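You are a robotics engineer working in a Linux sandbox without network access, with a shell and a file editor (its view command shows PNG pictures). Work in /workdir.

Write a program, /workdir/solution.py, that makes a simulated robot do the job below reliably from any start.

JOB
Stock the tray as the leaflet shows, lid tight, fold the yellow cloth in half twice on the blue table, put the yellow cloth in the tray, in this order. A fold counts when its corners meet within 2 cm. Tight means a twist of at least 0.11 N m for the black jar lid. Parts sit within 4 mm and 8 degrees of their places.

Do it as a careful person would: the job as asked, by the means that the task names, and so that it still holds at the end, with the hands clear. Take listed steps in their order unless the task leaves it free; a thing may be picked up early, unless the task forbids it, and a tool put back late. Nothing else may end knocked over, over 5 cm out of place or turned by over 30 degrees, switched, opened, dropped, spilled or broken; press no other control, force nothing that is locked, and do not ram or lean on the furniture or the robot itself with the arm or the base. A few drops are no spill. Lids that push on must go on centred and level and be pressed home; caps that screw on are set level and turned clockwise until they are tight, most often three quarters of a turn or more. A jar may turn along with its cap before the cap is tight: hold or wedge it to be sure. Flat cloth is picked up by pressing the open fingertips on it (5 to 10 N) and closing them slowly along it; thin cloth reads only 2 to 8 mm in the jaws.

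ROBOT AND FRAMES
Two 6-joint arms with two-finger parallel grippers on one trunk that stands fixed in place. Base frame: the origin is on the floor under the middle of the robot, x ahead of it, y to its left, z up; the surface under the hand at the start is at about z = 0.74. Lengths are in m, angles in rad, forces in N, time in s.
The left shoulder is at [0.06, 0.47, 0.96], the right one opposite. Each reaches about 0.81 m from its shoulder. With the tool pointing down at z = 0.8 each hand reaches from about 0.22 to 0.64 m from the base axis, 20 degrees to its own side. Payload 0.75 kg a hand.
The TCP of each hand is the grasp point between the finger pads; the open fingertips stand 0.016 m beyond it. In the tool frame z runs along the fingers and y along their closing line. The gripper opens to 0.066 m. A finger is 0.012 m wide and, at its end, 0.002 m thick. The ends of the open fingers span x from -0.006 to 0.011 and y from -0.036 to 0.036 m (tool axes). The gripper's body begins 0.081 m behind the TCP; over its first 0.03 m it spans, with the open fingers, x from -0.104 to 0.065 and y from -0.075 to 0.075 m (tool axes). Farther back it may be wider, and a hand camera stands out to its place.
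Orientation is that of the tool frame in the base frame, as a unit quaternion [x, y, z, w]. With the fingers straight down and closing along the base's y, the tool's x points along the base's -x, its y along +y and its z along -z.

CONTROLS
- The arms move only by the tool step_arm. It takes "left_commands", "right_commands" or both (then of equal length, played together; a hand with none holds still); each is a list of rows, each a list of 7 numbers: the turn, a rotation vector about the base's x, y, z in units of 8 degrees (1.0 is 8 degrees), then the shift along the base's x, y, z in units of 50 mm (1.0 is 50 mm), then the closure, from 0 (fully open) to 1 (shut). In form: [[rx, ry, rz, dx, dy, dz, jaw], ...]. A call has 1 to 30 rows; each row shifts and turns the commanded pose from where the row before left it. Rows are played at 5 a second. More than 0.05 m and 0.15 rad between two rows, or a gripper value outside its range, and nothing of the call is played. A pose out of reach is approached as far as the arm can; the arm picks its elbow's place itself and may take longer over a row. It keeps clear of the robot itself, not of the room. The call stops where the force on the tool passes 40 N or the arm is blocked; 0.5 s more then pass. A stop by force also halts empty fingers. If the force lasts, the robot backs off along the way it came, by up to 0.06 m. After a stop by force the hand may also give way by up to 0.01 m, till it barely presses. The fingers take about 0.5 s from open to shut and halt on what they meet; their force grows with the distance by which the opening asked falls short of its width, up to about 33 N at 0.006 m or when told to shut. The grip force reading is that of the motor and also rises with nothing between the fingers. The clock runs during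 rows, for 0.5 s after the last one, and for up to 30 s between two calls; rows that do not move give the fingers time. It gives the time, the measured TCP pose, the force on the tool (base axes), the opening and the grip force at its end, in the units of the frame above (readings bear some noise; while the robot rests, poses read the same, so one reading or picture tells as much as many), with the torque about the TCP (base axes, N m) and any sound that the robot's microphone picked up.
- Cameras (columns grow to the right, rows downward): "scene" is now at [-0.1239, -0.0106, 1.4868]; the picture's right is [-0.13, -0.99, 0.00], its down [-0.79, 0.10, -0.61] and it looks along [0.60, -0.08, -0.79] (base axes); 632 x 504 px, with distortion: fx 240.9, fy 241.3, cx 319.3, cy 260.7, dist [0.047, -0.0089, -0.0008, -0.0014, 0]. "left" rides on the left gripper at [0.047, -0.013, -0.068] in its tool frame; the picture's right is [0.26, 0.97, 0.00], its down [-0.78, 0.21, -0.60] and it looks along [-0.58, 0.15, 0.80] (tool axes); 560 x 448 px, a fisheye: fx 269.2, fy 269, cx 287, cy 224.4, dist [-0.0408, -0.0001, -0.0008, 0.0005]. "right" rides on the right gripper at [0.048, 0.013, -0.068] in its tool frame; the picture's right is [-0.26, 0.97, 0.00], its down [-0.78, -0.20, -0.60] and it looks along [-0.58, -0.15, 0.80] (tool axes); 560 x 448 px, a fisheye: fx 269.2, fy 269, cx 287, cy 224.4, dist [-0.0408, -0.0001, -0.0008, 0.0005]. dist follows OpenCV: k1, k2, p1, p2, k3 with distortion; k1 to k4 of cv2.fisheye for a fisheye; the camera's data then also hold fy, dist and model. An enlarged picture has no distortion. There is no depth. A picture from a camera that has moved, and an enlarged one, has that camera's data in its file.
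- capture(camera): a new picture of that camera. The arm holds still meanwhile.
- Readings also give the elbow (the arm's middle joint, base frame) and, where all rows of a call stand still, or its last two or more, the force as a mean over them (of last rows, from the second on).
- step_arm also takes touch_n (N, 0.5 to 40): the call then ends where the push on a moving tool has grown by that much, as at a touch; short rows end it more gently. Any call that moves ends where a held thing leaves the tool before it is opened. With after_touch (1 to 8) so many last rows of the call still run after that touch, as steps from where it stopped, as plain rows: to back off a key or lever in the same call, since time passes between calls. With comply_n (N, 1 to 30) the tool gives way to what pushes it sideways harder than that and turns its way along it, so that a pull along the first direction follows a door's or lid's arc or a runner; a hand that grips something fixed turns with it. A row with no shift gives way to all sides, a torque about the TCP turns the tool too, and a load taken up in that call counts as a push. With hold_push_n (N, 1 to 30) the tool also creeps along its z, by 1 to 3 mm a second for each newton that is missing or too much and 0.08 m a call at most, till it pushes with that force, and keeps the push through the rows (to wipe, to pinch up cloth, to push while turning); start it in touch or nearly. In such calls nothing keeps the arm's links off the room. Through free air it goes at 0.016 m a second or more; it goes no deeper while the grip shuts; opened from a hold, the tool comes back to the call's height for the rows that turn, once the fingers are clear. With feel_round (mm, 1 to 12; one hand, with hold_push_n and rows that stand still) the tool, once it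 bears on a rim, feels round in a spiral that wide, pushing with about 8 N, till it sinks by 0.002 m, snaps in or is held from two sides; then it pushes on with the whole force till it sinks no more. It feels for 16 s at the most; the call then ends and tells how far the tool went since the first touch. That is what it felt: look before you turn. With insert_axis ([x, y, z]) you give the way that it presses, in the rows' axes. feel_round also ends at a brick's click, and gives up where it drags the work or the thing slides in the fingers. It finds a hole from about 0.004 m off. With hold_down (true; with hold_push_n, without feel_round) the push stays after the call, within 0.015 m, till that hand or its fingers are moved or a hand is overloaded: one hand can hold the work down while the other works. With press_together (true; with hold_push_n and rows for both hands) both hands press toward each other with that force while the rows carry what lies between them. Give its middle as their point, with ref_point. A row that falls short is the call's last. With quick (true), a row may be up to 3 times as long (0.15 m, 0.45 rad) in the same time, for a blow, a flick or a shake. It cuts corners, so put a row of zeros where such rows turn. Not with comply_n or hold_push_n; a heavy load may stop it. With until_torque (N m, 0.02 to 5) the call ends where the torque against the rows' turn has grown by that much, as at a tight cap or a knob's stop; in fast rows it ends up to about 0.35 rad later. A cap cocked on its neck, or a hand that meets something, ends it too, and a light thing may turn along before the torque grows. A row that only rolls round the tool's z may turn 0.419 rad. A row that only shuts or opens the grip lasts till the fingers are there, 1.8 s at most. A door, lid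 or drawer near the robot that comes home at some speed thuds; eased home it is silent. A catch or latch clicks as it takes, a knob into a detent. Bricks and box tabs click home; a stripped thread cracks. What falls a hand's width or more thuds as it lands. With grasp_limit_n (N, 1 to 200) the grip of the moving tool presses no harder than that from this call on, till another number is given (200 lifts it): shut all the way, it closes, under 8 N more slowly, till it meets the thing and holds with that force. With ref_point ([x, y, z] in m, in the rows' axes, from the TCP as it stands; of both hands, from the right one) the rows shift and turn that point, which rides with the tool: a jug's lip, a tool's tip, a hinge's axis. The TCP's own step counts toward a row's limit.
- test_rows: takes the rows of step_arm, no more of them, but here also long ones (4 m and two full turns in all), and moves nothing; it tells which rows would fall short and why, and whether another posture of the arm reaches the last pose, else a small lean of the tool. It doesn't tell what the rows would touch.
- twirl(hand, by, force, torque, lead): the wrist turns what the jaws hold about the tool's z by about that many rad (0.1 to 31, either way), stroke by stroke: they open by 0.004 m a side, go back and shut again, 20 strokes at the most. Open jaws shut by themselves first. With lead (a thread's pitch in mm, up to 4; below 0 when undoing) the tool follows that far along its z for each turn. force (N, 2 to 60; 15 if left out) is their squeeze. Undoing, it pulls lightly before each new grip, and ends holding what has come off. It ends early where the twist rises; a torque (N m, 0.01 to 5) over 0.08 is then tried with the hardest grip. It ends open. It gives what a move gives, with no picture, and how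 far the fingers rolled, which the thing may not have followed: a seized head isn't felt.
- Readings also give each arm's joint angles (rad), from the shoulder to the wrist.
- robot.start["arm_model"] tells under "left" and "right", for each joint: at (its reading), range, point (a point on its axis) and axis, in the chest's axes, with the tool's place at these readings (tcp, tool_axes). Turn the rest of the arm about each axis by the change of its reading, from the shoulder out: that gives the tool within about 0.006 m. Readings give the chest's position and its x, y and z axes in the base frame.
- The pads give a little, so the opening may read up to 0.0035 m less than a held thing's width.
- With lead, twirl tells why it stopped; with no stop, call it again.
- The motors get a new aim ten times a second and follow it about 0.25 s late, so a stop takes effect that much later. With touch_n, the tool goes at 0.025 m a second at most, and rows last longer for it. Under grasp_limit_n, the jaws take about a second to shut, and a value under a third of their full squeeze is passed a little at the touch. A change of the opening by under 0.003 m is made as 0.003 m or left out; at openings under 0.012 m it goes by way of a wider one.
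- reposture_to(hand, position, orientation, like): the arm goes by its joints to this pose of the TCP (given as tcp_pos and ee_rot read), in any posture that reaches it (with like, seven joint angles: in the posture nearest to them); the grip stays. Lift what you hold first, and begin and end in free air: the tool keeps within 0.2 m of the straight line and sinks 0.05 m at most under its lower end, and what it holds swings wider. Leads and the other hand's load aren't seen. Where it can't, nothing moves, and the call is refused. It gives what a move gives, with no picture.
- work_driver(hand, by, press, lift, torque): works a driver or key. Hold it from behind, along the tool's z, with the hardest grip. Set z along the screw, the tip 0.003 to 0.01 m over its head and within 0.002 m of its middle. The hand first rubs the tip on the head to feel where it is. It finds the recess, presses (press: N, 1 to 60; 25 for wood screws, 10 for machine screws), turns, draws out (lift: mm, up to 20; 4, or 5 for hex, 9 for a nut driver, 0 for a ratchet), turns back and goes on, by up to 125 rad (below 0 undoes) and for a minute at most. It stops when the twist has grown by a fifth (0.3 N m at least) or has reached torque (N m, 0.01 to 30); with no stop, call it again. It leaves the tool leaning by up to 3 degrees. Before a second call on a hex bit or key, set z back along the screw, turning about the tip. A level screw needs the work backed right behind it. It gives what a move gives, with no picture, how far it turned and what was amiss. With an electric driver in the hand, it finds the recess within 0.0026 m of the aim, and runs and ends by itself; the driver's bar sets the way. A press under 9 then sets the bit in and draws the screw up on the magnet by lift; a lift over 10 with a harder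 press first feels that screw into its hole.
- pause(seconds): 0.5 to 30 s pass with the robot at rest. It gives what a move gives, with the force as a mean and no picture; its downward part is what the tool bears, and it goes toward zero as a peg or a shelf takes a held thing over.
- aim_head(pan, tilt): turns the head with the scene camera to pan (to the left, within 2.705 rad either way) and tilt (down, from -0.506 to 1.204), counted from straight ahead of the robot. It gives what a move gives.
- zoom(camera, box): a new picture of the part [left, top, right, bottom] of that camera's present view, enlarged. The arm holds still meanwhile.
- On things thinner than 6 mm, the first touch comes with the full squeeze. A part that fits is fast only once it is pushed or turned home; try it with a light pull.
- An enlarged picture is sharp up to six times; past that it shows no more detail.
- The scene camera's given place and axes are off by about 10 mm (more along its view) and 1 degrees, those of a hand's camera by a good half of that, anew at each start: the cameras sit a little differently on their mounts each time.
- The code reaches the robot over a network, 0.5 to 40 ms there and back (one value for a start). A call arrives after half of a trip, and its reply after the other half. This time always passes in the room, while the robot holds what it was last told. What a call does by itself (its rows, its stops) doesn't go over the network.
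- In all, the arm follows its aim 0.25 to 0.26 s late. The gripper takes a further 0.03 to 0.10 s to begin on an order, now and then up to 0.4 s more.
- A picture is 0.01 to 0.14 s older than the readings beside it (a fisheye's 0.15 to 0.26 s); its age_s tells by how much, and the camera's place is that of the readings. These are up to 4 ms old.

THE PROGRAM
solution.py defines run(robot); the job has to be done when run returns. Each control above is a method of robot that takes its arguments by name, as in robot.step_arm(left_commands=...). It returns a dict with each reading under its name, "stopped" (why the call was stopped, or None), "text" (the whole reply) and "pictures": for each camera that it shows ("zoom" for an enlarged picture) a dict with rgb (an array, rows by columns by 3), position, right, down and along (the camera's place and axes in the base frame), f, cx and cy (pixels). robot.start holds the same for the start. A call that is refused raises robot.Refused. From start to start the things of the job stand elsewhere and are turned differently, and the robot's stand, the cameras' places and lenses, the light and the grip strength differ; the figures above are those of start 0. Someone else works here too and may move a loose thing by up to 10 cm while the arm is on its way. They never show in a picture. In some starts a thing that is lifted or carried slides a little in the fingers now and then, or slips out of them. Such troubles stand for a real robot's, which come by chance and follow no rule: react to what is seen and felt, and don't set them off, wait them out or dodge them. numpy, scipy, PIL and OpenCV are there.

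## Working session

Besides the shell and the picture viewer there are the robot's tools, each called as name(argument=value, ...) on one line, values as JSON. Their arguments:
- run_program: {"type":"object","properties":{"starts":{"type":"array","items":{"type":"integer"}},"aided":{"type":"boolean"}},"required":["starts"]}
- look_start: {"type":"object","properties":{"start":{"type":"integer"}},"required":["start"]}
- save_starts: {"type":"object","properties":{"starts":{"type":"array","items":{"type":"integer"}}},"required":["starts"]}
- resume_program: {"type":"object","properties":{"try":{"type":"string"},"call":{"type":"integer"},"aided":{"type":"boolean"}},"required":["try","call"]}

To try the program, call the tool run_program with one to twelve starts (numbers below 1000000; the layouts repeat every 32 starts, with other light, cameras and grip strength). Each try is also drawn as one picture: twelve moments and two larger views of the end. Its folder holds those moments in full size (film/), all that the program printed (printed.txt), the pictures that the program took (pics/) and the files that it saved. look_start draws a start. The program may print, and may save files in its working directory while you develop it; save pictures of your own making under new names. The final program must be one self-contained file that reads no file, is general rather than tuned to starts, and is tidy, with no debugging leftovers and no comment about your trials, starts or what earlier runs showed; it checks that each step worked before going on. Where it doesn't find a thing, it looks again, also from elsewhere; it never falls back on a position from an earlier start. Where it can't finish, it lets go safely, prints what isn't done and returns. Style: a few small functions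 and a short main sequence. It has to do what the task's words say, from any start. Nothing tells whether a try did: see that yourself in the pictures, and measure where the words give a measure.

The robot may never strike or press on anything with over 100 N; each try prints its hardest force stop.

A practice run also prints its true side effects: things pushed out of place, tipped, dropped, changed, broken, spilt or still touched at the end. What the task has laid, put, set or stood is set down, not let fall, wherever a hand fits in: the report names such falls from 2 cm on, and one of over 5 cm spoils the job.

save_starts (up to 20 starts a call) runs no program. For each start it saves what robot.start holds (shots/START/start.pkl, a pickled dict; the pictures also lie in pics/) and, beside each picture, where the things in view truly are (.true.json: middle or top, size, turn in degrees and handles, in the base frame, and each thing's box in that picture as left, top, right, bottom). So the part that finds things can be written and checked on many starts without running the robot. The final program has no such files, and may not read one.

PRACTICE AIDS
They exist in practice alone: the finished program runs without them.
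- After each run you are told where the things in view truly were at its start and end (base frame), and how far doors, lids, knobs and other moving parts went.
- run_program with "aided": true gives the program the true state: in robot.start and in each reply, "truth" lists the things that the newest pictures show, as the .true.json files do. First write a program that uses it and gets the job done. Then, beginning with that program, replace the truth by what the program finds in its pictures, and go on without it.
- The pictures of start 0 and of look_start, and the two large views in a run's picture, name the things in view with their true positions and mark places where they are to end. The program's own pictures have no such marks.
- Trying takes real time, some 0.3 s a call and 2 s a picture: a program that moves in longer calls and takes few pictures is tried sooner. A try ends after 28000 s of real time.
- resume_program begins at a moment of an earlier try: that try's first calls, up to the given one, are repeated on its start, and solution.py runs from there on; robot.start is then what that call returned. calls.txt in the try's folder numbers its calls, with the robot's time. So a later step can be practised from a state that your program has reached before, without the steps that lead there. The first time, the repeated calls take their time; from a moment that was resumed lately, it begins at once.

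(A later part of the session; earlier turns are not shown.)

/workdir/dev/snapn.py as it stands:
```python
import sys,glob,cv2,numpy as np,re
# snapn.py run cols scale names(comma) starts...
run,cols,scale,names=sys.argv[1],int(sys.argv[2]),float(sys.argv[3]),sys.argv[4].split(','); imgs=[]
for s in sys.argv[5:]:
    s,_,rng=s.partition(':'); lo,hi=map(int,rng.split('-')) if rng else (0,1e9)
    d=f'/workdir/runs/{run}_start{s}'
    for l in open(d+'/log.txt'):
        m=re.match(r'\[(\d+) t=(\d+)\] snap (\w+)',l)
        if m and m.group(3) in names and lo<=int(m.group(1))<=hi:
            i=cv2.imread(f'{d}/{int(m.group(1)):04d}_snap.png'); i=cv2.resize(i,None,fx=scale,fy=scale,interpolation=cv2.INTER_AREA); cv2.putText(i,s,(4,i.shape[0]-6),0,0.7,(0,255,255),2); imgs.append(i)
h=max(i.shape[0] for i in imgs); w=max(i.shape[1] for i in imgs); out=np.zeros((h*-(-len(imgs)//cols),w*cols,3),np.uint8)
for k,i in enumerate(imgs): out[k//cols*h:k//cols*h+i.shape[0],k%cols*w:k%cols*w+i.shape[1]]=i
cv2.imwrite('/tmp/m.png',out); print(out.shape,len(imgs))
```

```bash
cd /workdir && diff /tmp/src_041/85_handling.py src/85_handling.py; diff /tmp/src_041/80_cloth.py src/80_cloth.py; ls exp runs | tail -80
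```

```text
5,7c5,7
< SPRING = {1: 0.014, 2: 0.014}  # by layers: how far a pinched edge springs out when the fingers let go
< TRAILS = 0.24  # how far behind the hands the far end of a laid cloth lies
< TILT = {1: 40, 2: 12}  # by layers: fingers that point along the cloth by so many degrees leave less of a kink in it
---
> HEMS = {1: {1: 0.024, -1: 0.024}, 2: {1: 0.026, -1: 0.013}}  # by layers and side: how far from its corner an end is pinched
> SPRING = {1: 0.012, 2: 0.007}  # by layers: how far a pinched end reaches beyond the fingers when they let go
> TILT = 45  # fingers that point along the cloth by so many degrees leave less of a kink in it
36c36
< def reaching(arm, grip):
---
> def reaching(arm, grip, out=None):
38c38
<     axis = unit(np.cross(grip[:3, 3] - arm.shoulder, UP))
---
>     axis = unit(np.cross(grip[:3, 3] - arm.shoulder if out is None else out, UP))
43c43
< def carry(grips, way, speed=0.2):
---
> def carry(grips, way, speed=0.2, out=None):
49c49
<         stopped = together({arm: [reaching(arm, pose @ grip) for pose in way] for arm, grip in grips.items()}, speed)
---
>         stopped = together({arm: [reaching(arm, pose @ grip, out) for pose in way] for arm, grip in grips.items()}, speed)
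263c263
<         picks = {arm: best_pinching(bench, arm, [outline.on_end(end, arm.sign, INSET)], [bearing(end.pose[:3, 0]) + 90 * arm.sign])
---
>         picks = {arm: best_pinching(bench, arm, [outline.on_end(end, arm.sign, HEMS[1][arm.sign])], [bearing(end.pose[:3, 0]) + 90 * arm.sign])
301,323c301,313
< def take_end(bench, picks, most, stances):
<     """Pinch an end of the cloth with both hands; gives their grips, at most so far apart, with these headings and leans."""
<     if not pinch_all(bench, picks):
<         raise Trouble("the cloth could not be picked up")
<     span = min(length(fingertips(bench.left) - fingertips(bench.right)) + 0.004, most)
<     return {arm: tool((0, arm.sign * span / 2, 0), *stance) for arm, stance in zip(bench.arms, stances)}
< 
< 
< def fold(bench, grips, layers, y, sideways):
<     """Lay the cloth out, bring the held end back onto the one that trails, and let go; gives the cloth's outline."""
<     lay(bench, grips, y, 0.315 - 0.015 * layers, max(TRUNK[0] + 0.085 + TILT[layers] / 600 - bench.desk[0, 3], 0.025) + TRAILS, VARIANT['lay'][layers])
<     if layers == 2: v = bench.look(bench.spot(0.1, y), 0.09); trace('laid', (0,), cloth_truth(), [a.width for a in bench.arms]); draw('laid', v.rgb)  #DEV
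<     outline = see_cloth(bench, layers)
<     end = outline.end(-between(bench)[:3, 0])
<     bites = {arm: TRAILS + apply(inv(end.pose), fingertips(arm))[0] for arm in grips}  # beyond the usual
<     snap(bench, "lay", outline)  #DEV
<     trace("trailing", layers, round(end.width, 3), round(end.flaw, 3), round(bearing(end.pose[:3, 0])), np.round(list(bites.values()), 3), end.pose[:3, 3].round(4))  #DEV
<     if abs(end.width - SIDE / layers) > 0.02 or end.flaw > 0.022 or max(bites.values()) > 0.045:
<         raise Trouble("the cloth did not lie flat")
<     grips = {arm: frame(((layers - 1) * bites[arm], 0, 0), (0, -np.radians(TILT[layers]), 0)) @ grip for arm, grip in grips.items()}
<     goal = end.pose @ frame((-SPRING[layers], -sideways(end), 0), np.pi * UP)
<     carry(grips, [goal @ frame((x, 0, z)) for x, z in ((0.14, 0.115), (0.05, 0.065), (0.015, 0.018 + 0.004 * layers))], 0.1)
<     carry(grips, [goal @ frame((0, 0, 0.004 + 0.004 * layers))], 0.05)
---
> def fold(bench, end, layers, tilt, leans):
>     """Bring the held corners down on those of this end and let go; gives the cloth's outline."""
>     out, turn, grips = end.pose[:3, 0], frame(turn=turn_of(end.pose)) @ frame(turn=(0, np.radians(tilt), 0)), {}
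>     for arm, lean in zip(bench.arms, leans):
>         at = frame(level(end.place(arm.sign, HEMS[layers][arm.sign], SPRING[layers])))
>         grips[arm] = at @ turn @ tool((0, 0, 0), 90 * arm.sign, lean)
>     far = (end.pose[:3, 3] - between(bench)[:3, 3]) @ out
>     path = (0.26, 0.05), (0.205, 0.095), (0.14, 0.115), (0.05, 0.065), (0.015, 0.018 + 0.004 * layers)
>     way = [frame(z * UP - x * out) for x, z in path if x < far - 0.02]
>     trace("aim", layers, [end.corners[s].round(4).tolist() for s in (1, -1)], round(bearing(out)))  #DEV
>     carry(grips, way[:-1], 0.1, bench.desk[:3, 0]); way = way[-1:]; snap(bench, "over"); [trace("eye", a.side, a.look() and 0) for a in bench.arms]  #DEV
>     carry(grips, way, 0.1, bench.desk[:3, 0])
>     carry(grips, [frame((0.004 + 0.004 * layers) * UP)], 0.05, bench.desk[:3, 0])
331,333c321,333
<     """Fold the cloth so that its corners meet near the robot."""
<     grips = take_end(bench, spread(bench), SIDE - 2 * INSET, ((-90, 0), (90, 0)))
<     outline = fold(bench, grips, 1, aside(bench, 0.06, 0.2), lambda end: 0)
---
>     """Lay the cloth out by one edge and bring that back onto the one that trails."""
>     if not pinch_all(bench, spread(bench)):
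>         raise Trouble("the cloth could not be picked up")
>     span = min(length(fingertips(bench.left) - fingertips(bench.right)) + 0.004, SIDE - sum(HEMS[1].values()))
>     grips = {arm: tool((0, arm.sign * span / 2, 0), -90 * arm.sign) for arm in bench.arms}
>     lay(bench, grips, aside(bench, 0.06, 0.2), 0.3, max(TRUNK[0] + 0.16 - bench.desk[0, 3], 0.025) + 0.24, TILT)
>     outline = see_cloth(bench)
>     end = outline.end(-between(bench)[:3, 0])
>     snap(bench, "lay", outline)  #DEV
>     trace("trailing", 1, round(end.width, 3), round(end.flaw, 3), round(bearing(end.pose[:3, 0])), end.pose[:3, 3].round(4))  #DEV
>     if abs(end.width - SIDE) > 0.02 or end.flaw > 0.022 or apply(inv(end.pose), between(bench)[:3, 3])[0] > -0.195:
>         raise Trouble("the cloth did not lie flat")
>     outline = fold(bench, end, 1, TILT, (0, 0))
357,358c357,358
<     goal = frame(bench.spot(0.185, aside(bench, 0.085, 0.2), start[2, 3] - TABLE), turn_of(bench.desk) - np.pi / 2 * UP)
<     grips = {arm: tool((0, 0.12 * arm.sign, 0), 130 - 40 * arm.sign) for arm in bench.arms}
---
>     goal = frame(bench.spot(0.185, aside(bench, 0.02, 0.13), start[2, 3] - TABLE), turn_of(bench.desk) - np.pi / 2 * UP)
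>     grips = {bench.left: tool((-0.04, 0.11, 0), 90), bench.right: tool((0, -0.12, 0), 170)}
360c360
<     way = [nudged(start, gap(start, goal) * np.repeat([min(1.4 * part, 1), part], 3)) for part in np.linspace(0, 1, 7)[1:]]
---
>     way = [nudged(start, gap(start, goal) * [min(1.4 * part, 1), part ** 2, 1, 1, 1, part]) for part in np.linspace(0, 1, 7)[1:]]
371,377c371,377
<     """Fold the strip with the hands leaning apart, so that its corners meet near the robot."""
<     (left, right), insets = bench.arms, (0.026, 0.013)
<     end = outline.end(-bench.desk[:3, 0], 0.25)
<     ahead = bearing(end.pose[:3, 0]) + 180
<     trace("strip", round(outline.share, 3), round(end.width, 3), round(end.flaw, 3), round(bearing(end.pose[:3, 0])), end.pose[:3, 3].round(4))  #DEV
<     for arm, inset, leans, most in zip(bench.arms, insets, ((0, -6), (-8, -14, -20, -26)), (0.0055, OPEN)):
<         if not pinch(bench, arm, best_pinching(bench, arm, [outline.on_end(end, arm.sign, inset)], [ahead + 90 * arm.sign], leans), most):
---
>     """Draw the strip nearer by its near end and bring that over onto the far one, with the hands leaning apart."""
>     (left, right), near = bench.arms, outline.end(-bench.desk[:3, 0], 0.25)
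>     ahead = bearing(near.pose[:3, 0]) + 180
>     trace("strip", round(outline.share, 3), round(near.width, 3), round(near.flaw, 3), round(ahead), [near.corners[s].round(4).tolist() for s in (1, -1)])  #DEV
>     for arm, leans, most in (left, (0, -6), 0.0055), (right, (-8, -14, -20, -26), OPEN):
>         spot = outline.on_end(near, arm.sign, HEMS[2][arm.sign])
>         if not pinch(bench, arm, best_pinching(bench, arm, [spot], [ahead + 90 * arm.sign], leans), most):
381,384c381,388
<     span = min((fingertips(right) - fingertips(left)) @ end.pose[:3, 1] + 0.004, SIDE / 2 - sum(insets))
<     grips = {arm: tool((0, arm.sign * span / 2, 0), 90 * arm.sign, -18) for arm in bench.arms}
<     snap(bench, "gathered")  #DEV
<     outline = fold(bench, grips, 2, aside(bench, -0.01, 0.125), lambda end: end.width / 2 - insets[0] - span / 2)
---
>     start, span = between(bench)[:3, 3], near.width - sum(HEMS[2].values())
>     grips = {arm: tool((0, arm.sign * span / 2, 0), 90 * arm.sign, -22) for arm in bench.arms}
>     carry(grips, [frame(level((x, start[1]), z), turn_of(bench.desk)) for x, z in ((start[0] - 0.015, 0.05), (TRUNK[0] + 0.035, 0.08))], 0.08)
>     outline = see_cloth(bench, 2)
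>     far = outline.end(bench.desk[:3, 0], 0.08)
>     snap(bench, "gathered", outline)  #DEV
>     trace("trailing", 2, round(far.width, 3), round(far.flaw, 3), round(bearing(far.pose[:3, 0])), far.pose[:3, 3].round(4))  #DEV
>     outline = fold(bench, far, 2, 24, (-24, -12))
391c395
<     arm, end = bench.right, outline.end(bench.desk[:3, 0])
---
>     arm, end = bench.right, outline.end(-bench.desk[:3, 0])
393c397
<     if not pinch(bench, arm, best_pinching(bench, arm, [spot], [bearing(spot.out) + 90], (12, 20, 28, 36, 44))):
---
>     if not pinch(bench, arm, best_pinching(bench, arm, [spot], [bearing(spot.out) - 90], (12, 20, 28, 36, 44))):
397,399c401,403
<     (x, y, _), yaw = apply(inv(well), spot.at - SIDE / 4 * spot.out), np.radians(wrapped(bearing(spot.out) - bearing(well[:3, 0])))
<     way = [frame((x + 0.05 * np.sin(a), y - 0.05 + 0.05 * np.cos(a), height), (yaw * (1 - a / 1.57) - a) * UP) for a in np.linspace(0, 1.57, 6)]
<     way += [frame((0, y, z), -1.57 * UP) for y, z in ((0.03, height), (-0.005, 0.02))]
---
>     (x, y, _), yaw = apply(inv(well), spot.at - SIDE / 4 * spot.out), np.radians(wrapped(bearing(spot.out) - bearing(-well[:3, 0])))
>     way = [frame((x - x * np.sin(a), y - x + x * np.cos(a), height), (yaw * (1 - a / 1.57) + a) * UP) for a in np.linspace(0, 1.57, 6)]
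>     way += [frame((0, y, z), 1.57 * UP) for y, z in ((0.03, height), (-0.005, 0.02))]
401c405
<         carry({arm: tool((SIDE / 4 - 0.032, 0, 0), 90, 12)}, [well @ pose for pose in part], 0.08)
---
>         carry({arm: tool((0.032 - SIDE / 4, 0, 0), 90, 12)}, [well @ pose for pose in part], 0.08)
7d6
< End = namedtuple("End", "pose width flaw")  # x points out of the middle of a square end; how far it is from square
10a10,17
> class End(namedtuple("End", "pose width flaw corners")):
>     """A square end of the cloth: x points out of its middle, and the flaw is how far it is from square."""
> 
>     def place(self, side, inset, back=0.0):
>         """The place this far along the end from its left (1) or right (-1) corner, and so far back from it."""
>         return self.corners[side] + inset * unit(self.corners[-side] - self.corners[side]) - back * self.pose[:3, 0]
> 
> 
64,65c71
<         """The place on a square end this far from its left (1) or right (-1) corner, as seen from outside."""
<         return self.spot(apply(end.pose, (0, side * (inset - end.width / 2), 0)), end.pose[:3, 0])
---
>         return self.spot(self.points[length(self.points - end.place(side, inset, -0.005)).argmin()], end.pose[:3, 0])
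97c103,104
<         return End(pose, width, cKDTree(self.points).query(apply(pose, edge))[0].max())
---
>         corners = {side: self.points[(self.points @ (pose[:3, 0] + side * pose[1, 1] * pose[:3, 1])).argmax()] for side in (1, -1)}
>         return End(pose, width, cKDTree(self.points).query(apply(pose, edge))[0].max(), corners)
031_start4
031_start5
031_start8
032_start0
032_start1
032_start11
032_start13
032_start14
032_start18
032_start19
032_start2
032_start3
032_start4
032_start5
032_start8
033_start0
033_start1
033_start10
033_start11
033_start15
033_start16
033_start17
033_start20
033_start4
033_start6
033_start7
033_start9
034_start0
035_start1
036_start4
037_start0
038_start1
039_start66
039_start67
039_start69
039_start72
039_start75
039_start76
039_start79
039_start82
039_start83
039_start85
039_start87
039_start91
040_start100
040_start101
040_start102
040_start103
040_start104
040_start105
040_start106
040_start115
040_start118
040_start119
040_start96
040_start97
041_start128
041_start129
041_start130
041_start132
041_start133
041_start134
041_start135
041_start136
041_start137
041_start141
041_start142
041_start151
042_start115
042_start118
042_start119
042_start128
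042_start129
042_start130
042_start132
042_start133
042_start134
042_start135
042_start136
042_start142
```

```bash
cd /workdir && ls exp dev && cat dev/f41.py && python3 dev/f41.py 039 040 041 042
```

```text
dev:
__pycache__
access.py
apart.py
bite.py
brief.py
cal1.pkl
cal12.pkl
cal8.pkl
calib1.py
calib2.py
calib3.py
calib4.py
call.py
chk85.py
chk86.py
chk87.py
chk88.py
chk89.py
chk90.py
clothview.py
deck.py
design.py
dummy.py
edgefit.py
ends.py
f41.py
farend.py
find.py
find2.py
find3.py
flats.py
fric.py
fric2.py
fric3.py
fric4.py
g.pkl
grips.py
harness.py
held2.py
held3.py
history.py
lab.py
landing.py
lays.py
lids.py
mont.py
n1.py
n1b.py
n2.py
old80.txt
old80d.txt
old80e.txt
old80f.txt
old85.txt
old85b.txt
old85c.txt
old85d.txt
old85e.txt
old85f.txt
old85g.txt
p2.py
pairs.py
pinches.py
pinchstats.py
plan.py
planall.py
prepinch.py
prof.py
prof2.py
rel.py
replay.py
seat2.py
second.py
shear.py
snapn.py
snaps.py
sol.py
spotstats.py
stocks.py
t.py
tails.py
tipcrops.py
tipdata.py
tops.json
traygeo.py
traymove.py
twist.py
wall.py

exp:
both.py
cal.py
cloth1.py
cloth2.py
cloth3.py
cloth4.py
cloth5.py
crease.py
fold1.py
fold2.py
fold3.py
full.py
gentle.py
iron.py
lay.py
lid.py
stock.py
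survey.py
twopress.py
from n2 import *
for run in sys.argv[1:]:
  for f in sorted(glob.glob(f'runs/{run}_start*/log.txt')):
    S=snaps(f); N=[s[0] for s in S]
    if 'end' not in N: continue
    last=lambda n:S[max(i for i,x in enumerate(N) if x==n)]
    P=[(i,j) for i in range(4) for j in range(i)]
    c=last('fold1')[1]; p=sorted(P,key=lambda p:np.linalg.norm(c[p[0]]-c[p[1]]))[:2]
    print(f.split('/')[1],'fold1',(worst(c,p,2),worst(c,p,3)),[(worst(last(n)[1],P,2),worst(last(n)[1],P,3)) for n in('fold2','end')],np.sort(last('fold2')[1][:,2]-740).round())
039_start66 fold1 (13, 16) [(32, 36), (28, 31)] [ 1.  5. 11. 19.]
039_start67 fold1 (10, 15) [(12, 19), (17, 21)] [ 1. 13. 15. 17.]
039_start76 fold1 (13, 13) [(13, 29), (25, 30)] [ 1.  2. 10. 29.]
039_start82 fold1 (9, 17) [(19, 27), (13, 21)] [ 1. 13. 18. 21.]
039_start85 fold1 (5, 14) [(16, 25), (11, 22)] [ 1.  5.  8. 25.]
039_start91 fold1 (7, 11) [(15, 22), (19, 23)] [ 1. 11. 17. 18.]
041_start128 fold1 (11, 19) [(44, 44), (44, 44)] [ 1.  1.  5. 26.]
041_start129 fold1 (15, 16) [(23, 24), (29, 29)] [ 1.  6. 11. 13.]
041_start130 fold1 (3, 13) [(20, 23), (20, 22)] [ 1.  1.  8. 12.]
041_start132 fold1 (4, 7) [(17, 18), (21, 22)] [1. 1. 6. 9.]
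041_start134 fold1 (12, 18) [(13, 18), (8, 18)] [ 1. 12. 14. 15.]
041_start135 fold1 (9, 10) [(24, 24), (32, 32)] [2. 4. 4. 8.]
041_start137 fold1 (13, 14) [(18, 22), (21, 22)] [ 4.  4.  8. 16.]
041_start141 fold1 (18, 18) [(32, 34), (36, 37)] [ 5.  6. 12. 23.]
042_start115 fold1 (10, 10) [(37, 37), (28, 34)] [ 1.  3.  7. 24.]
042_start118 fold1 (15, 17) [(32, 33), (31, 31)] [ 1.  4.  8. 10.]
042_start128 fold1 (19, 23) [(41, 41), (33, 38)] [ 1.  1.  9. 29.]
042_start129 fold1 (14, 22) [(48, 48), (41, 41)] [ 6.  6.  7. 26.]
042_start130 fold1 (13, 16) [(8, 22), (15, 23)] [ 1.  7. 17. 22.]
042_start132 fold1 (13, 14) [(24, 33), (29, 35)] [ 1.  2. 27. 29.]
042_start134 fold1 (14, 14) [(11, 33), (18, 37)] [ 1.  2. 24. 33.]
042_start135 fold1 (16, 16) [(21, 27), (16, 24)] [ 2.  4. 17. 23.]
042_start136 fold1 (14, 16) [(35, 39), (35, 40)] [ 1.  3. 17. 21.]
042_start142 fold1 (9, 9) [(42, 44), (32, 33)] [ 3.  5. 16. 26.]
```

```bash
cd /workdir && cat dev/pairs.py && python3 dev/pairs.py 039 041 | head -120
```

```text
from n2 import *
for run in sys.argv[1:]:
  for f in sorted(glob.glob(f'runs/{run}_start*/log.txt')):
    S=snaps(f); N=[s[0] for s in S]
    if 'end' not in N: continue
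    last=lambda n:S[max(i for i,x in enumerate(N) if x==n)]
    t=last('turned')[1]; k1=max(i for i,x in enumerate(N) if x=='fold1')
    lay=[s for s in S[:k1] if s[0]=='lay'][-1][1]; m=set(np.argsort(lay[:,0])[2:]); near=set(np.argsort(t[:,0])[:2]); A={0,1,2,3}
    ft,fb,nt,nb=(m-near).pop(),(A-m-near).pop(),(m&near).pop(),(near-m).pop()
    v=lambda x:('%4d%4d%4d'%tuple(x.round())); c1=last('fold1')[1]; l2=last('lay')[1]; c=last('fold2')[1]; R=lambda x:np.array([x[1],-x[0],x[2]])
    P=[(i,j) for i in range(4) for j in range(i)]; e=last('end')[1]
    print(f.split('/')[1][:3],f.split('start')[1][:3].strip('/').ljust(3),'far: f1',v(R(c1[ft]-c1[fb])),' turned',v(t[ft]-t[fb]),' lay',v((l2[ft]-l2[fb])*[-1,1,1]),' f2',v((c[ft]-c[fb])*[-1,1,1]),'| near: f1',v(R(c1[nt]-c1[nb])),' turned',v(t[nt]-t[nb]),' f2',v(c[nt]-c[nb]),'| off',v((c[nt]+c[nb]-c[ft]-c[fb])/2),worst(c,P,2),worst(c,P,3),worst(e,P,2),worst(e,P,3))
039 66  far: f1   -5  -5  14  turned   -3  -5  11  lay   -2  -1  -6  f2   -2  -1  -4 | near: f1  -11   6  10  turned  -11   7   9  f2   -8  15   8 | off  -25 -16  12 32 36 28 31
039 67  far: f1    4  -9   6  turned    4  -7   7  lay    2   7 -14  f2   -2   7 -12 | near: f1    9   2  12  turned   10   2  11  f2    7   5   2 | off    2  -6   9 12 19 17 21
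039 76  far: f1    5  -3  -5  turned    6  -2  -5  lay    2  11  -3  f2    1   9  -1 | near: f1    8  10   2  turned    8  10   2  f2    4  12  19 | off   -4   0  18 13 29 25 30
039 82  far: f1    1  -9  14  turned    3  -9  16  lay    4  10 -16  f2    0   9 -12 | near: f1    9   0   3  turned    8   0   3  f2    0   2   3 | off   -7 -12  12 19 27 13 21
039 85  far: f1    1  -5   5  turned    1  -5   4  lay   -3   8  -3  f2   -5   9   4 | near: f1    0   2  14  turned    1   3  14  f2    2  -3  17 | off   -8  -6  14 16 25 11 22
039 91  far: f1    0   7   9  turned    1   6  10  lay    0  12 -10  f2    1  12 -10 | near: f1    3   2   9  turned    4   2   8  f2  -14   6   1 | off    0  -4  12 15 22 19 23
041 128 far: f1   -2 -11   1  turned   -2 -12   1  lay  -20  31  10  f2  -21  39   4 | near: f1    3  -6  18  turned    4  -5  17  f2   -6 -12  25 | off  -16   8  10 44 44 44 44
041 129 far: f1    9  12   5  turned    8  13   5  lay    9  15 -14  f2    8  14 -10 | near: f1    1  -2   2  turned    1  -2   3  f2   -7   1   7 | off   10  14   4 23 24 29 29
041 130 far: f1   -1   3  13  turned   -1   3  13  lay   -7  15  -1  f2   -7  17   0 | near: f1    2   2   7  turned    2   4   6  f2    0   4   4 | off   -6  10   9 20 23 20 22
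041 132 far: f1    2   3   3  turned    3   3   3  lay    1  14  -2  f2   -1  14   0 | near: f1    3  -2   6  turned    4  -3   6  f2   -3  -1   3 | off    9   6   6 17 18 21 22
041 134 far: f1    1 -12  13  turned    0 -12  14  lay   -6  10 -17  f2  -10   7 -11 | near: f1    5   5  13  turned    6   6  12  f2    0   5   1 | off   -6   0   8 13 18 8 18
041 135 far: f1   -4   8   5  turned   -4   7   4  lay   -4  13  -1  f2   -4  13  -2 | near: f1    3  -8   2  turned    5  -8   2  f2   -3   1   4 | off   16   7   3 24 24 32 32
041 137 far: f1    5  -1   5  turned    5   0   4  lay    2   6  -1  f2    0   6   0 | near: f1   10  -8   5  turned   13  -4   4  f2   -6  -6   8 | off   11 -10   8 18 22 21 22
041 141 far: f1    6 -17   4  turned    6 -17   5  lay   -7  21  -1  f2   -9  27  -6 | near: f1    5  -1   5  turned    7   0   5  f2    2   7  18 | off   10  11   5 32 34 36 37
```

```bash
cd /workdir && ls -la --time-style=full-iso dev/old8* exp/*.py | awk '{print $7,$9}' | sort; for f in dev/old85*.txt dev/old80*.txt; do echo "== $f"; grep -A2 "^def second_fold\|^def fold_again\|^def fold(" $f | cut -c1-200; done
```

```text
00:06:41.864498467 exp/iron.py
00:18:10.540186436 exp/gentle.py
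00:23:12.314495351 exp/lay.py
00:31:16.843954554 dev/old80e.txt
00:31:16.846021055 dev/old85e.txt
00:32:52.164058342 exp/cloth3.py
01:25:44.038401152 dev/old80f.txt
01:25:44.040058583 dev/old85f.txt
01:26:14.033142992 exp/cloth4.py
02:03:13.232385309 dev/old85g.txt
02:03:13.252296814 exp/cloth5.py
02:37:12.341322600 exp/fold3.py
04:48:43.569655439 exp/lid.py
05:17:08.771137409 exp/full.py
06:08:42.335675297 exp/both.py
17:28:38.023934329 exp/cal.py
17:41:19.705781492 exp/survey.py
18:02:38.453200083 exp/stock.py
18:21:49.384068935 exp/cloth1.py
19:56:35.400308762 exp/fold1.py
20:45:22.080561758 dev/old80.txt
20:45:22.082706480 dev/old85.txt
21:34:58.025355948 exp/crease.py
21:59:32.105023742 dev/old85b.txt
22:46:58.156926025 exp/twopress.py
22:49:30.752140380 dev/old85c.txt
23:22:21.496207095 dev/old85d.txt
23:22:21.498569516 dev/old80d.txt
23:23:26.507824834 exp/cloth2.py
23:52:44.676327074 exp/fold2.py
== dev/old85.txt
def second_fold(bench):
    arm = bench.left
    bench.park()
== dev/old85b.txt
def second_fold(bench):
    arm = bench.right
    bench.park()
== dev/old85c.txt
def second_fold(bench):
    bench.park()
    outline = see_cloth(bench, 2)
== dev/old85d.txt
def fold(bench, picks, layers, insets, y, leans=(0, 0)):
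    """Take an end by its corners, lay the cloth out from the near edge, and bring that end back onto the other."""
    if not pinch(bench, picks, layers):
--
def second_fold(bench):
    bench.park()
    outline = see_cloth(bench, 2)
== dev/old85e.txt
def fold(bench, outline, insets, stances, hang, way):
    """Pinch the cloth up between the middles of its left and right sides, let both halves hang, and lay them down.

--
def second_fold(bench, outline):
    """Fold the strip with the hands leaning apart, and lay it down with the crease on its far side."""
    hang = frame(bench.spot(0.005, aside(bench, -0.03, 0.125)), turn_of(bench.desk))
== dev/old85f.txt
def second_fold(bench, outline):
    """Fold the strip with the hands leaning apart, so that its corners meet near the robot."""
    end, insets, stances = outline.end(-bench.desk[:3, 0], 0.25), (0.022, 0.012), ((90, -15), (-90, -15))
== dev/old85g.txt
def second_fold(bench, outline):
    """Fold the strip with the hands leaning apart, so that its corners meet near the robot."""
    end, insets, stances = outline.end(-bench.desk[:3, 0], 0.25), (0.019, 0.012), ((90, -15), (-90, -15))
== dev/old80.txt
== dev/old80d.txt
== dev/old80e.txt
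== dev/old80f.txt
```

```bash
cd /workdir && cat exp/fold2.py exp/fold3.py | cut -c1-220 | head -120; ls runs | cut -c1-3 | uniq -c | tr '\n' ' '
```

```text
VARIANT={'limit':4000}
def run(robot):
    b=resumed(robot)
    o=see_cloth(b,2); o=second_fold(b,o)
VARIANT={'limit':4000,'span':0.049,'inset':0.026,'stow':0.04,'e':0.0}
def second_fold(bench, outline):
    left,right=bench.arms
    end, insets = outline.end(-bench.desk[:3, 0], 0.25), (VARIANT['inset'], 0.013)
    ahead=bearing(end.pose[:3, 0]) + 180
    trace("strip", round(outline.share, 3), round(end.width, 3), round(end.flaw, 3), round(bearing(end.pose[:3, 0])), end.pose[:3, 3].round(4))
    SPANS[2]=VARIANT['span']
    if not pinch(bench,left,best_pinching(bench, left, [outline.on_end(end, 1, insets[0])], [ahead+90],(0,-6))): raise Trouble('missed')
    left.move(tool(fingertips(left),ahead+90,-26)@frame(-TIPS),speed=0.15)
    SPANS[2]=0.049
    if not pinch(bench,right,best_pinching(bench, right, [outline.on_end(end, -1, insets[1])], [ahead-90],(-8,-14,-20,-26))): raise Trouble('missed')
    span = min(length((fingertips(left) - fingertips(right))@end.pose[:3,1:2]) + 0.004, SIDE/2-sum(insets))
    grips={arm: tool((0, arm.sign * span / 2, 0), 90*arm.sign,-18) for arm in bench.arms}
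    snap(bench, "gathered")
    lay_over_edge(bench,grips,aside(bench, -0.01, 0.115),0.285)
    v=bench.look(bench.spot(0.05,aside(bench, -0.01, 0.115)),0.09); trace('laid',(0,),cloth_truth(),[a.width for a in bench.arms]); draw('laid',v.rgb)
    global SPRING
    SPRING=0.014
    grips[left]=frame((VARIANT['span']-0.049,0,0))@grips[left]
    outline = fold_back(bench, grips, 2, lambda end: end.width / 2 - insets[0] - 0.005 - grips[left][1, 3])
    snap(bench, "fold2", outline)
    return outline
def stow(bench, outline):
    arm, end = bench.right, outline.end(bench.desk[:3, 0])
    spot = outline.on_end(end, 1, end.width / 2); SPANS[4]=VARIANT['stow']
    if not pinch(bench, arm, best_pinching(bench, arm, [spot], [bearing(spot.out) + 90], (12, 20, 28))): raise Trouble('missed')
    snap(bench,'stow1')
    well, height = bench.tray.pose @ frame((*Tray.WELL, 0)), 0.05
    (x, y, _), yaw = apply(inv(well), spot.at - SIDE / 4 * spot.out), np.radians(wrapped(bearing(spot.out) - bearing(well[:3, 0])))
    way = [frame((x - x * np.sin(a), y + x - x * np.cos(a), height), (yaw * (1 - a / 1.57) - a) * UP) for a in np.linspace(0, 1.57, 6)]
    way += [frame((0, y, z), -1.57 * UP) for y, z in ((0.03, height), (-0.005, 0.02))]
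    g={arm: tool((SIDE / 4 - SPANS[4]+0.008, 0, 0), 90, 12)}
    for part in (way[:6],way[6:7],way[7:]):
        carry(g, [well @ pose for pose in part], 0.08); snap(bench,'stow2')
    release(arm, width=0.05)
def run(robot):
    b=resumed(robot); trace('variant',VARIANT)
    try:
        o=see_cloth(b,2); snap(b,'turned',o); o=second_fold(b,o); checkpoint(b,'fold2')
        stow(b,o); b.park(); snap(b,'end')
    except Trouble as e:
        print(e); trace('trouble',e); snap(b,'trouble')
      1 002       1 004       1 005       1 006       3 007       2 008       3 009      12 010       3 011       2 012       7 013       8 014       8 015       8 016       1 017       1 018       1 019      12 020       1 021      12 022       1 023      12 024      12 025       1 026       1 027       1 028       1 029       1 030      12 031      12 032      12 033       1 034       1 035       1 036       1 037       1 038      12 039      12 040      12 041      12 042 
```

```bash
cd /workdir && for f in dev/old85.txt dev/old85b.txt dev/old85c.txt; do echo "== $f"; awk '/^def second_fold/{p=1} /^def stow/{p=0} p' $f | cut -c1-200; done; cat dev/second.py | head -30
```

```text
== dev/old85.txt
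def second_fold(bench):
    arm = bench.left
    bench.park()
    outline = see_cloth(bench)
    snap(bench, "fold1", outline)  #DEV
    box, size = outline.box(bench.desk)
    trace("box", box[:3, 3], bearing(box[:3, 0]), size, outline.share)  #DEV
    left, right = (apply(box, (-0.005, way * size[1] / 2, 0)) for way in (1, -1))
    inner = pinch(bench, arm, Spot(left, box[:3, 1]), 2)
    if inner is None:
        raise Trouble("no hold")
    end, turn = right + (left - inner) * [1, 1, 0], {arm: upright(arm)}
    guide({arm: [level(inner + part * (end - inner), z) for part, z in ((0.15, 0.055), (0.5, 0.115), (0.85, 0.06), (1, 0.014))]},
          turn, 0.1)
    snap(bench, "fold2 held")  #DEV
    release(arm)


== dev/old85b.txt
def second_fold(bench):
    arm = bench.right
    bench.park()
    outline = see_cloth(bench, 2)
    snap(bench, "fold1", outline)  #DEV
    end = outline.end(-bench.desk[:3, 1])
    turn = wrapped(bearing(-bench.desk[:3, 0]) - bearing(end.pose[:3, 0]))
    trace("end", round(end.width, 3), round(end.flaw, 3), round(bearing(end.pose[:3, 0])), round(outline.share, 3))  #DEV
    if not pinch(bench, arm, outline.spot(apply(end.pose, (0, -VARIANT["off"], 0)), end.pose[:3, 0]), 2, turn):
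        raise Trouble("no hold")
    lay_out(bench, {arm: 0.11 + aside(bench)}, {arm: heading_of(arm, turn)}, SIDE - BITES[2])
    if not fold_back(bench, [arm], 2):
        raise Trouble("second fold rejected")


== dev/old85c.txt
def second_fold(bench):
    bench.park()
    outline = see_cloth(bench, 2)
    snap(bench, "fold1", outline)  #DEV
    end, things = outline.end(-bench.desk[:3, 1]), bench.obstacles()
    trace("end", round(end.width, 3), round(end.flaw, 3), round(bearing(end.pose[:3, 0])), round(outline.share, 3))  #DEV
    out, span = end.pose[:3, 0], end.width - 2 * VARIANT["inset"]
    spots = [outline.spot(apply(end.pose, (0, -arm.sign * span / 2, 0)), out) for arm in bench.arms]
    # side by side, the near hand has to lean away from the far one
    ways = {leans: [pinching(arm, spot, 2, bearing(out) + 90, lean, things) for arm, spot, lean in zip(bench.arms, spots, leans)]
            for leans in ((lean + 29, lean) for lean in range(-11, 11, 4))}
    leans = min(ways, key=lambda leans: sum(cost for cost, _ in ways[leans]))
    trace("leans", leans, [[round(c, 1) for c, _ in w] for w in ways.values()])  #DEV
    for arm, spot, (cost, pose) in list(zip(bench.arms, spots, ways[leans]))[::-1]:
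        if cost == np.inf or not pinch(bench, arm, spot, 2, pose):
            raise Trouble("no hold")
    grips = lay_out(bench, span, aside(bench, -0.11, 0.05), SIDE - BITES[2], leans)
    if not fold_back(bench, grips, 2):
        raise Trouble("second fold rejected")


import sys,re,ast,glob,numpy as np
np.set_printoptions(precision=0,suppress=True)
for run in sys.argv[1:]:
  for d in sorted(glob.glob(f'/workdir/runs/{run}_start*')):
    on=False; out=[]
    for l in open(d+'/log.txt'):
        m=re.search(r'snap (held|fold1|fold2|end|lay|hang) \((\[\[.*?\]\])',l)
        if m and m.group(1)=='fold1':
            on=True; c=np.array(ast.literal_eval(m.group(2))); order=np.argsort(c[:,1]); R=order[:2][np.argsort(c[order[:2],2])]; L=order[2:][np.argsort(c[order[2:],2])]
        if not on: continue
        if m:
            c=np.array(ast.literal_eval(m.group(2))); f=lambda p:round(1000*length(c[p[0],:2]-c[p[1],:2])); length=np.linalg.norm
            out.append(f'{m.group(1)} R{f(R)} L{f(L)}'+(f' all{max(f((i,j)) for i in range(4) for j in range(4))}' if m.group(1) in('fold2','end','held') else ''))
        if '] pinch' in l: out.append('p'+l.split()[3][0]+re.search(r'width (\S+)',l).group(1)+('a' if 'again' in l else ''))
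        if '] trouble' in l: out.append(l.split('trouble')[1].strip()[-22:]); on=False
    if out: print(d.split('/')[-1],' | '.join(out))
```

```bash
cd /workdir && python3 dev/second.py 017 018 019 020 021 022 023 024 | cut -c1-260; ls runs/020_start*/ | head -30
```

```text
017_start8 fold1 R25 L3 | pl0.0029 | fold2 R27 L23 all28 | pr0.0052 | hang R21 L31 | end R19 L22 all35
018_start0 fold1 R22 L16 | pl0.0029 | fold2 R17 L85 all90 | pr0.0047 | hang R32 L44 | end R40 L75 all94
020_start0 fold1 R26 L30 | pr0.0085 | lay R24 L115 | lay R188 L68 | held R17 L82 all82 | fold2 R9 L76 all76 | pr0.0047 | hang R25 L11 | end R9 L25 all61
020_start1 fold1 R25 L12 | pr0.0029 | lay R59 L13 | lay R50 L12 | held R30 L12 all48 | fold2 R16 L12 all33 | pr0.0064 | hang R32 L71 | end R85 L62 all88
020_start18 fold1 R14 L4 | pr0.0029 | lay R43 L12 | lay R29 L4 | held R16 L5 all30 | fold2 R5 L4 all9 | pr0.007 | hang R111 L102 | end R144 L94 all151
020_start2 fold1 R30 L31 | pr0.0031 | lay R35 L32 | lay R33 L15 | held R28 L16 all45 | fold2 R11 L16 all30 | pr0.0452 | h could not be carried
020_start3 fold1 R26 L38 | pr0.0081 | lay R115 L73 | lay R187 L39 | second fold rejected
020_start4 fold1 R13 L13 | pr0.0034 | lay R19 L10 | lay R15 L4 | held R36 L4 all55 | fold2 R44 L4 all54 | pr0.0064 | hang R44 L13 | end R22 L17 all41
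020_start6 fold1 R20 L17 | pr0.0075 | lay R35 L14 | lay R24 L12 | held R43 L12 all57 | fold2 R49 L12 all57 | pr0.003 | hang R37 L12 | end R7 L11 all33
020_start7 fold1 R30 L29 | pr0.0033 | lay R29 L16 | lay R27 L25 | held R34 L27 all35 | fold2 R27 L26 all32 | pr0.0078 | hang R26 L23 | end R28 L30 all33
020_start8 fold1 R19 L32 | pr0.0041 | lay R8 L24 | lay R8 L13 | held R3 L14 all26 | fold2 R7 L13 all21 | pr0.0032 | hang R10 L16 | end R12 L34 all42
020_start9 fold1 R20 L28 | pr0.0027 | lay R35 L37 | lay R21 L10 | second fold rejected | fold1 R23 L35 | pr0.0027 | lay R13 L16 | lay R12 L14 | held R25 L14 all70 | fold2 R26 L14 all69 | pr0.0045 | hang R24 L7 | end R37 L21 all60
022_start0 fold1 R7 L7 | pr0.009 | pl0.0 | no hold
022_start18 fold1 R11 L8 | pr0.0086 | pl0.0081 | lay R165 L129 | lay R176 L142 | second fold rejected
022_start22 fold1 R5 L6 | pr0.0043 | pl0.0015 | lay R138 L80 | lay R133 L70 | held R125 L72 all148 | fold2 R140 L72 all149 | no hold
022_start7 fold1 R7 L8 | pr0.0083 | pl0.0018 | lay R170 L111 | lay R149 L135 | second fold rejected
022_start8 fold1 R7 L12 | pr0.0023 | pl0.0022 | lay R150 L77 | lay R175 L91 | second fold rejected
022_start9 fold1 R13 L9 | pr0.0018 | pl0.0025 | lay R1 L24 | lay R4 L10 | held R2 L9 all22 | fold2 R3 L9 all23 | pr0.0025 | hang R2 L10 | end R14 L6 all130
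024_start0 fold1 R5 L9 | he cloth was not found
024_start2 fold1 R22 L4 | pl0.0023 | pr0.0043a | lay R18 L4 | lay R19 L4 | held R12 L3 all29 | fold2 R15 L3 all33 | pr0.0031 | hang R16 L4 | hang R20 L3 | end R19 L2 all41
024_start22 fold1 R20 L6 | pl0.0034a | pr0.004a | lay R18 L38 | lay R18 L35 | held R19 L38 all40 | fold2 R18 L39 all39 | pr0.0077 | hang R17 L38 | hang R15 L41 | end R16 L41 all41
024_start3 fold1 R10 L12 | pl0.0a | pr0.0046a | could not be picked up
024_start4 fold1 R21 L21 | pl0.0025 | pr0.0023 | lay R11 L43 | lay R7 L56 | held R9 L59 all59 | fold2 R6 L58 all58 | pr0.004 | hang R6 L59 | hang R4 L57 | end R4 L56 all56
024_start6 fold1 R15 L3 | pl0.0a | pr0.0023a | could not be picked up
024_start7 fold1 R16 L7 | he cloth was not found
024_start8 fold1 R10 L16 | could not be picked up
024_start9 fold1 R13 L4 | pl0.0a | pr0.004 | could not be picked up
runs/020_start0/:
0075_clear.state
0076_snap.png
0093_snap.png
0109_snap.png
0111_snap.png
0115_snap.png
0131_snap.png
0133_snap.png
0137_snap.png
0166_snap.png
0168_snap.png
0171_snap.png
0172_fold1.state
0176_snap.png
0193_snap.png
0195_snap.png
0198_snap.png
0199_fold2.state
0202_snap.png
0216_snap.png
0220_snap.png
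calls.txt
film
film.png
log.pkl
log.txt
p0000_left.png
p0000_right.png
p0000_scene.png
```

```bash
cd /workdir && cat exp/full.py; cat dev/landing.py dev/n2.py | head -70; grep -h "trailing 2\|laid\|snap held\|snap fold2" runs/041_start1{29,32,35}/log.txt | cut -c1-330
```

```text
VARIANT={'limit':950,'lay':{1:40,2:12}}
_run=run
def run(robot):
    k=int(abs(robot.start['right_tcp_pos'][0])*1e4+abs(robot.start['left_tcp_pos'][1])*1e4+abs(robot.start['left_ft_force'][0])*10)%2
    TILT[1]=(30,45)[k]; VARIANT['lay']={1:TILT[1],2:(12,36)[k]}
    print('variant',k); _run(robot)
import sys,re,ast,glob,numpy as np
np.set_printoptions(precision=0,suppress=True)
for run in sys.argv[1:]:
  for d in sorted(glob.glob(f'/workdir/runs/{run}_start*')):
    held=None; var=''; widths=[]; lags=[]
    for l in open(d+'/log.txt'):
        if '] variant' in l: var=l.split('variant ')[1][:6]
        if '] pinch' in l: widths.append(re.search(r'width (\S+)',l).group(1)+('a' if 'again' in l else ''))
        if '] sweep' in l: lags.append(re.search(r'lag (\S+)',l).group(1))
        m=re.search(r'snap (held|fold1) \((\[\[.*?\]\])',l)
        if not m: continue
        c=np.array(ast.literal_eval(m.group(2)))
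        if m.group(1)=='held':
            t=re.findall(r'array\(\[(.*?)\]\)',l)
            if len(t)==2: held=(c,np.array([[float(v) for v in u.split(',')] for u in t]),widths[-2:],lags[-2:])
        elif held:
            out=[]
            for k,side in enumerate((1,-1)):
                i=np.argsort(-side*c[:,1])[:2]; i=i[np.argsort(held[0][i,2])]
                lo,hi=c[i]; out.append(f'{"LR"[k]} gap {1000*(hi-lo)*[1,side,1]} tips {1000*(held[1][k]-lo)[:2]*[1,side]}')
            print(d.split('/')[-1],var,*out,held[2],held[3]); held=None
import re,sys,glob,numpy as np
np.set_printoptions(suppress=True,linewidth=200)
def snaps(f):
    out=[]
    for l in open(f):
        m=re.search(r'\] snap (\w+) \((\[\[.*?\]\]), ([0-9.]+)\) \[.*?\] (.*)',l)
        if m:
            tips={s:np.array(eval(v)) for s,v in re.findall(r"\('(\w+)', array\((\[.*?\])\)",m[4])}
            out.append((m[1],np.array(eval(m[2]))*1000,{k:v*1000 for k,v in tips.items()}))
        m=re.search(r'\] aim (\d) (\[\[.*\]\]) (-?\d+)',l)
        if m: out.append(('aim'+m[1],np.array(eval(m[2]))*1000,{}))
    return out
def worst(c,pairs,d): return round(max(np.linalg.norm((c[i]-c[j])[:d]) for i,j in pairs))
if __name__=='__main__':
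  for f in sorted(glob.glob(f'runs/{sys.argv[1]}_start*/log.txt')):
    S=snaps(f); N=[s[0] for s in S]
    if 'fold2' not in N: continue
    last=lambda n,before=None:S[max(i for i,x in enumerate(N[:before]) if x==n)]
    k1=max(i for i,x in enumerate(N) if x=='fold1')
    lay=last('lay')[1]; moving1=set(np.argsort(lay[:,0])[2:]); t=last('turned')[1]; near=set(np.argsort(t[:,0])[:2])
    # layers from the bottom
    order=[({0,1,2,3}-moving1-near).pop(),(moving1-near).pop(),(moving1&near).pop(),(near-moving1).pop()]
    P=[(i,j) for i in range(4) for j in range(i)]
    print(f.split('/')[1],'order',order)
    t=t[order]; print('   turned far',(t[1]-t[0]).round(),' near',(t[2]-t[3]).round())
    aim=last('aim2')[1][0]
    for n in ('gathered','over','held','fold2'):
        _,c,tips=last(n); c=c[order]; o=np.r_[aim[:2],740]
        print(f'   {n:8s}',' '.join(str((x-o).round().astype(int)).ljust(16) for x in c),' L',(tips['left']-o).round() if tips else '', (worst(c,P,2),worst(c,P,3)) if n=='fold2' else '')
    if 'end' in N: c=last('end')[1][order]; print('   end     ',' '.join(str(np.array([(x-c[0])[1],-(x-c[0])[0],x[2]-746]).round().astype(int)).ljust(16) for x in c),(worst(c,P,2),worst(c,P,3)))
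[512 t=607] snap held ([[0.336, 0.219, 0.757], [0.334, -0.084, 0.76], [0.323, -0.09, 0.744], [0.343, 0.207, 0.741]], 0.49) [303, 20, 298, 21, 310, 292] [('left', array([0.344, 0.206, 0.75 ]), 0.0018), ('right', array([ 0.342, -0.087,  0.75 ]), 0.0014)]
[569 t=705] laid (0,) ([[0.298, 0.055, 0.741], [0.508, 0.068, 0.837], [0.516, 0.071, 0.834], [0.307, 0.039, 0.755]], 0.36) [0.0038, 0.0038]
[571 t=705] trailing 2 0.157 0.002 -176 [0.015 0.021] [ 0.2988 -0.0272  0.744 ]
[574 t=710] snap held ([[0.298, 0.054, 0.743], [0.309, 0.051, 0.749], [0.319, 0.057, 0.744], [0.307, 0.04, 0.753]], 0.25) [13, 13, 23, 19, 21, 12] [('left', array([0.324, 0.027, 0.757]), 0.0038), ('right', array([ 0.338, -0.078,  0.756]), 0.0038)]
[579 t=719] snap fold2 ([[0.298, 0.055, 0.741], [0.309, 0.063, 0.753], [0.316, 0.062, 0.746], [0.306, 0.041, 0.751]], 0.26) [18, 10, 24, 19, 20, 22] []
[444 t=523] snap held ([[0.348, 0.223, 0.753], [0.339, 0.216, 0.749], [0.337, -0.091, 0.742], [0.342, -0.087, 0.758]], 0.49) [12, 307, 17, 310, 314, 303] [('left', array([0.349, 0.208, 0.748]), 0.0019), ('right', array([ 0.345, -0.077,  0.75 ]), 0.0015)]
[502 t=620] laid (0,) ([[0.306, 0.027, 0.742], [0.307, 0.013, 0.744], [0.521, 0.07, 0.84], [0.517, 0.069, 0.843]], 0.35) [0.0046, 0.0038]
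[504 t=620] trailing 2 0.156 0.004 -172 [0.017 0.03 ] [ 0.3077 -0.0533  0.744 ]
[507 t=626] snap held ([[0.31, 0.028, 0.741], [0.309, 0.014, 0.742], [0.327, 0.028, 0.747], [0.325, 0.026, 0.751]], 0.26) [14, 23, 5, 18, 18, 22] [('left', array([0.332, 0.002, 0.756]), 0.0042), ('right', array([ 0.359, -0.102,  0.755]), 0.0038)]
[512 t=636] snap fold2 ([[0.31, 0.028, 0.741], [0.309, 0.014, 0.741], [0.32, 0.027, 0.746], [0.317, 0.026, 0.749]], 0.26) [14, 18, 4, 11, 11, 16] []
[514 t=603] snap held ([[0.341, 0.211, 0.758], [0.341, -0.095, 0.752], [0.33, -0.098, 0.741], [0.337, 0.212, 0.75]], 0.49) [306, 16, 310, 9, 310, 307] [('left', array([0.35 , 0.197, 0.752]), 0.0019), ('right', array([ 0.349, -0.079,  0.75 ]), 0.0026)]
[572 t=701] laid (0,) ([[0.294, 0.027, 0.743], [0.507, 0.061, 0.852], [0.509, 0.058, 0.842], [0.29, 0.014, 0.744]], 0.36) [0.0022, 0.0034]
[574 t=701] trailing 2 0.157 0.004 -172 [0.012 0.028] [ 0.3031 -0.0518  0.744 ]
[577 t=707] snap held ([[0.295, 0.028, 0.742], [0.308, 0.025, 0.749], [0.312, 0.025, 0.746], [0.291, 0.015, 0.744]], 0.25) [15, 5, 23, 14, 18, 20] [('left', array([0.323, 0.004, 0.756]), 0.0021), ('right', array([ 0.353, -0.1  ,  0.757]), 0.0034)]
[582 t=716] snap fold2 ([[0.295, 0.028, 0.742], [0.308, 0.029, 0.748], [0.311, 0.028, 0.744], [0.291, 0.015, 0.744]], 0.26) [14, 5, 24, 14, 16, 22] []
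```

```bash
cd /workdir && python3 dev/snapn.py 042 6 0.5 spread 119 133 && echo ok
```

```text
(1764, 1896, 3) 38
ok
```

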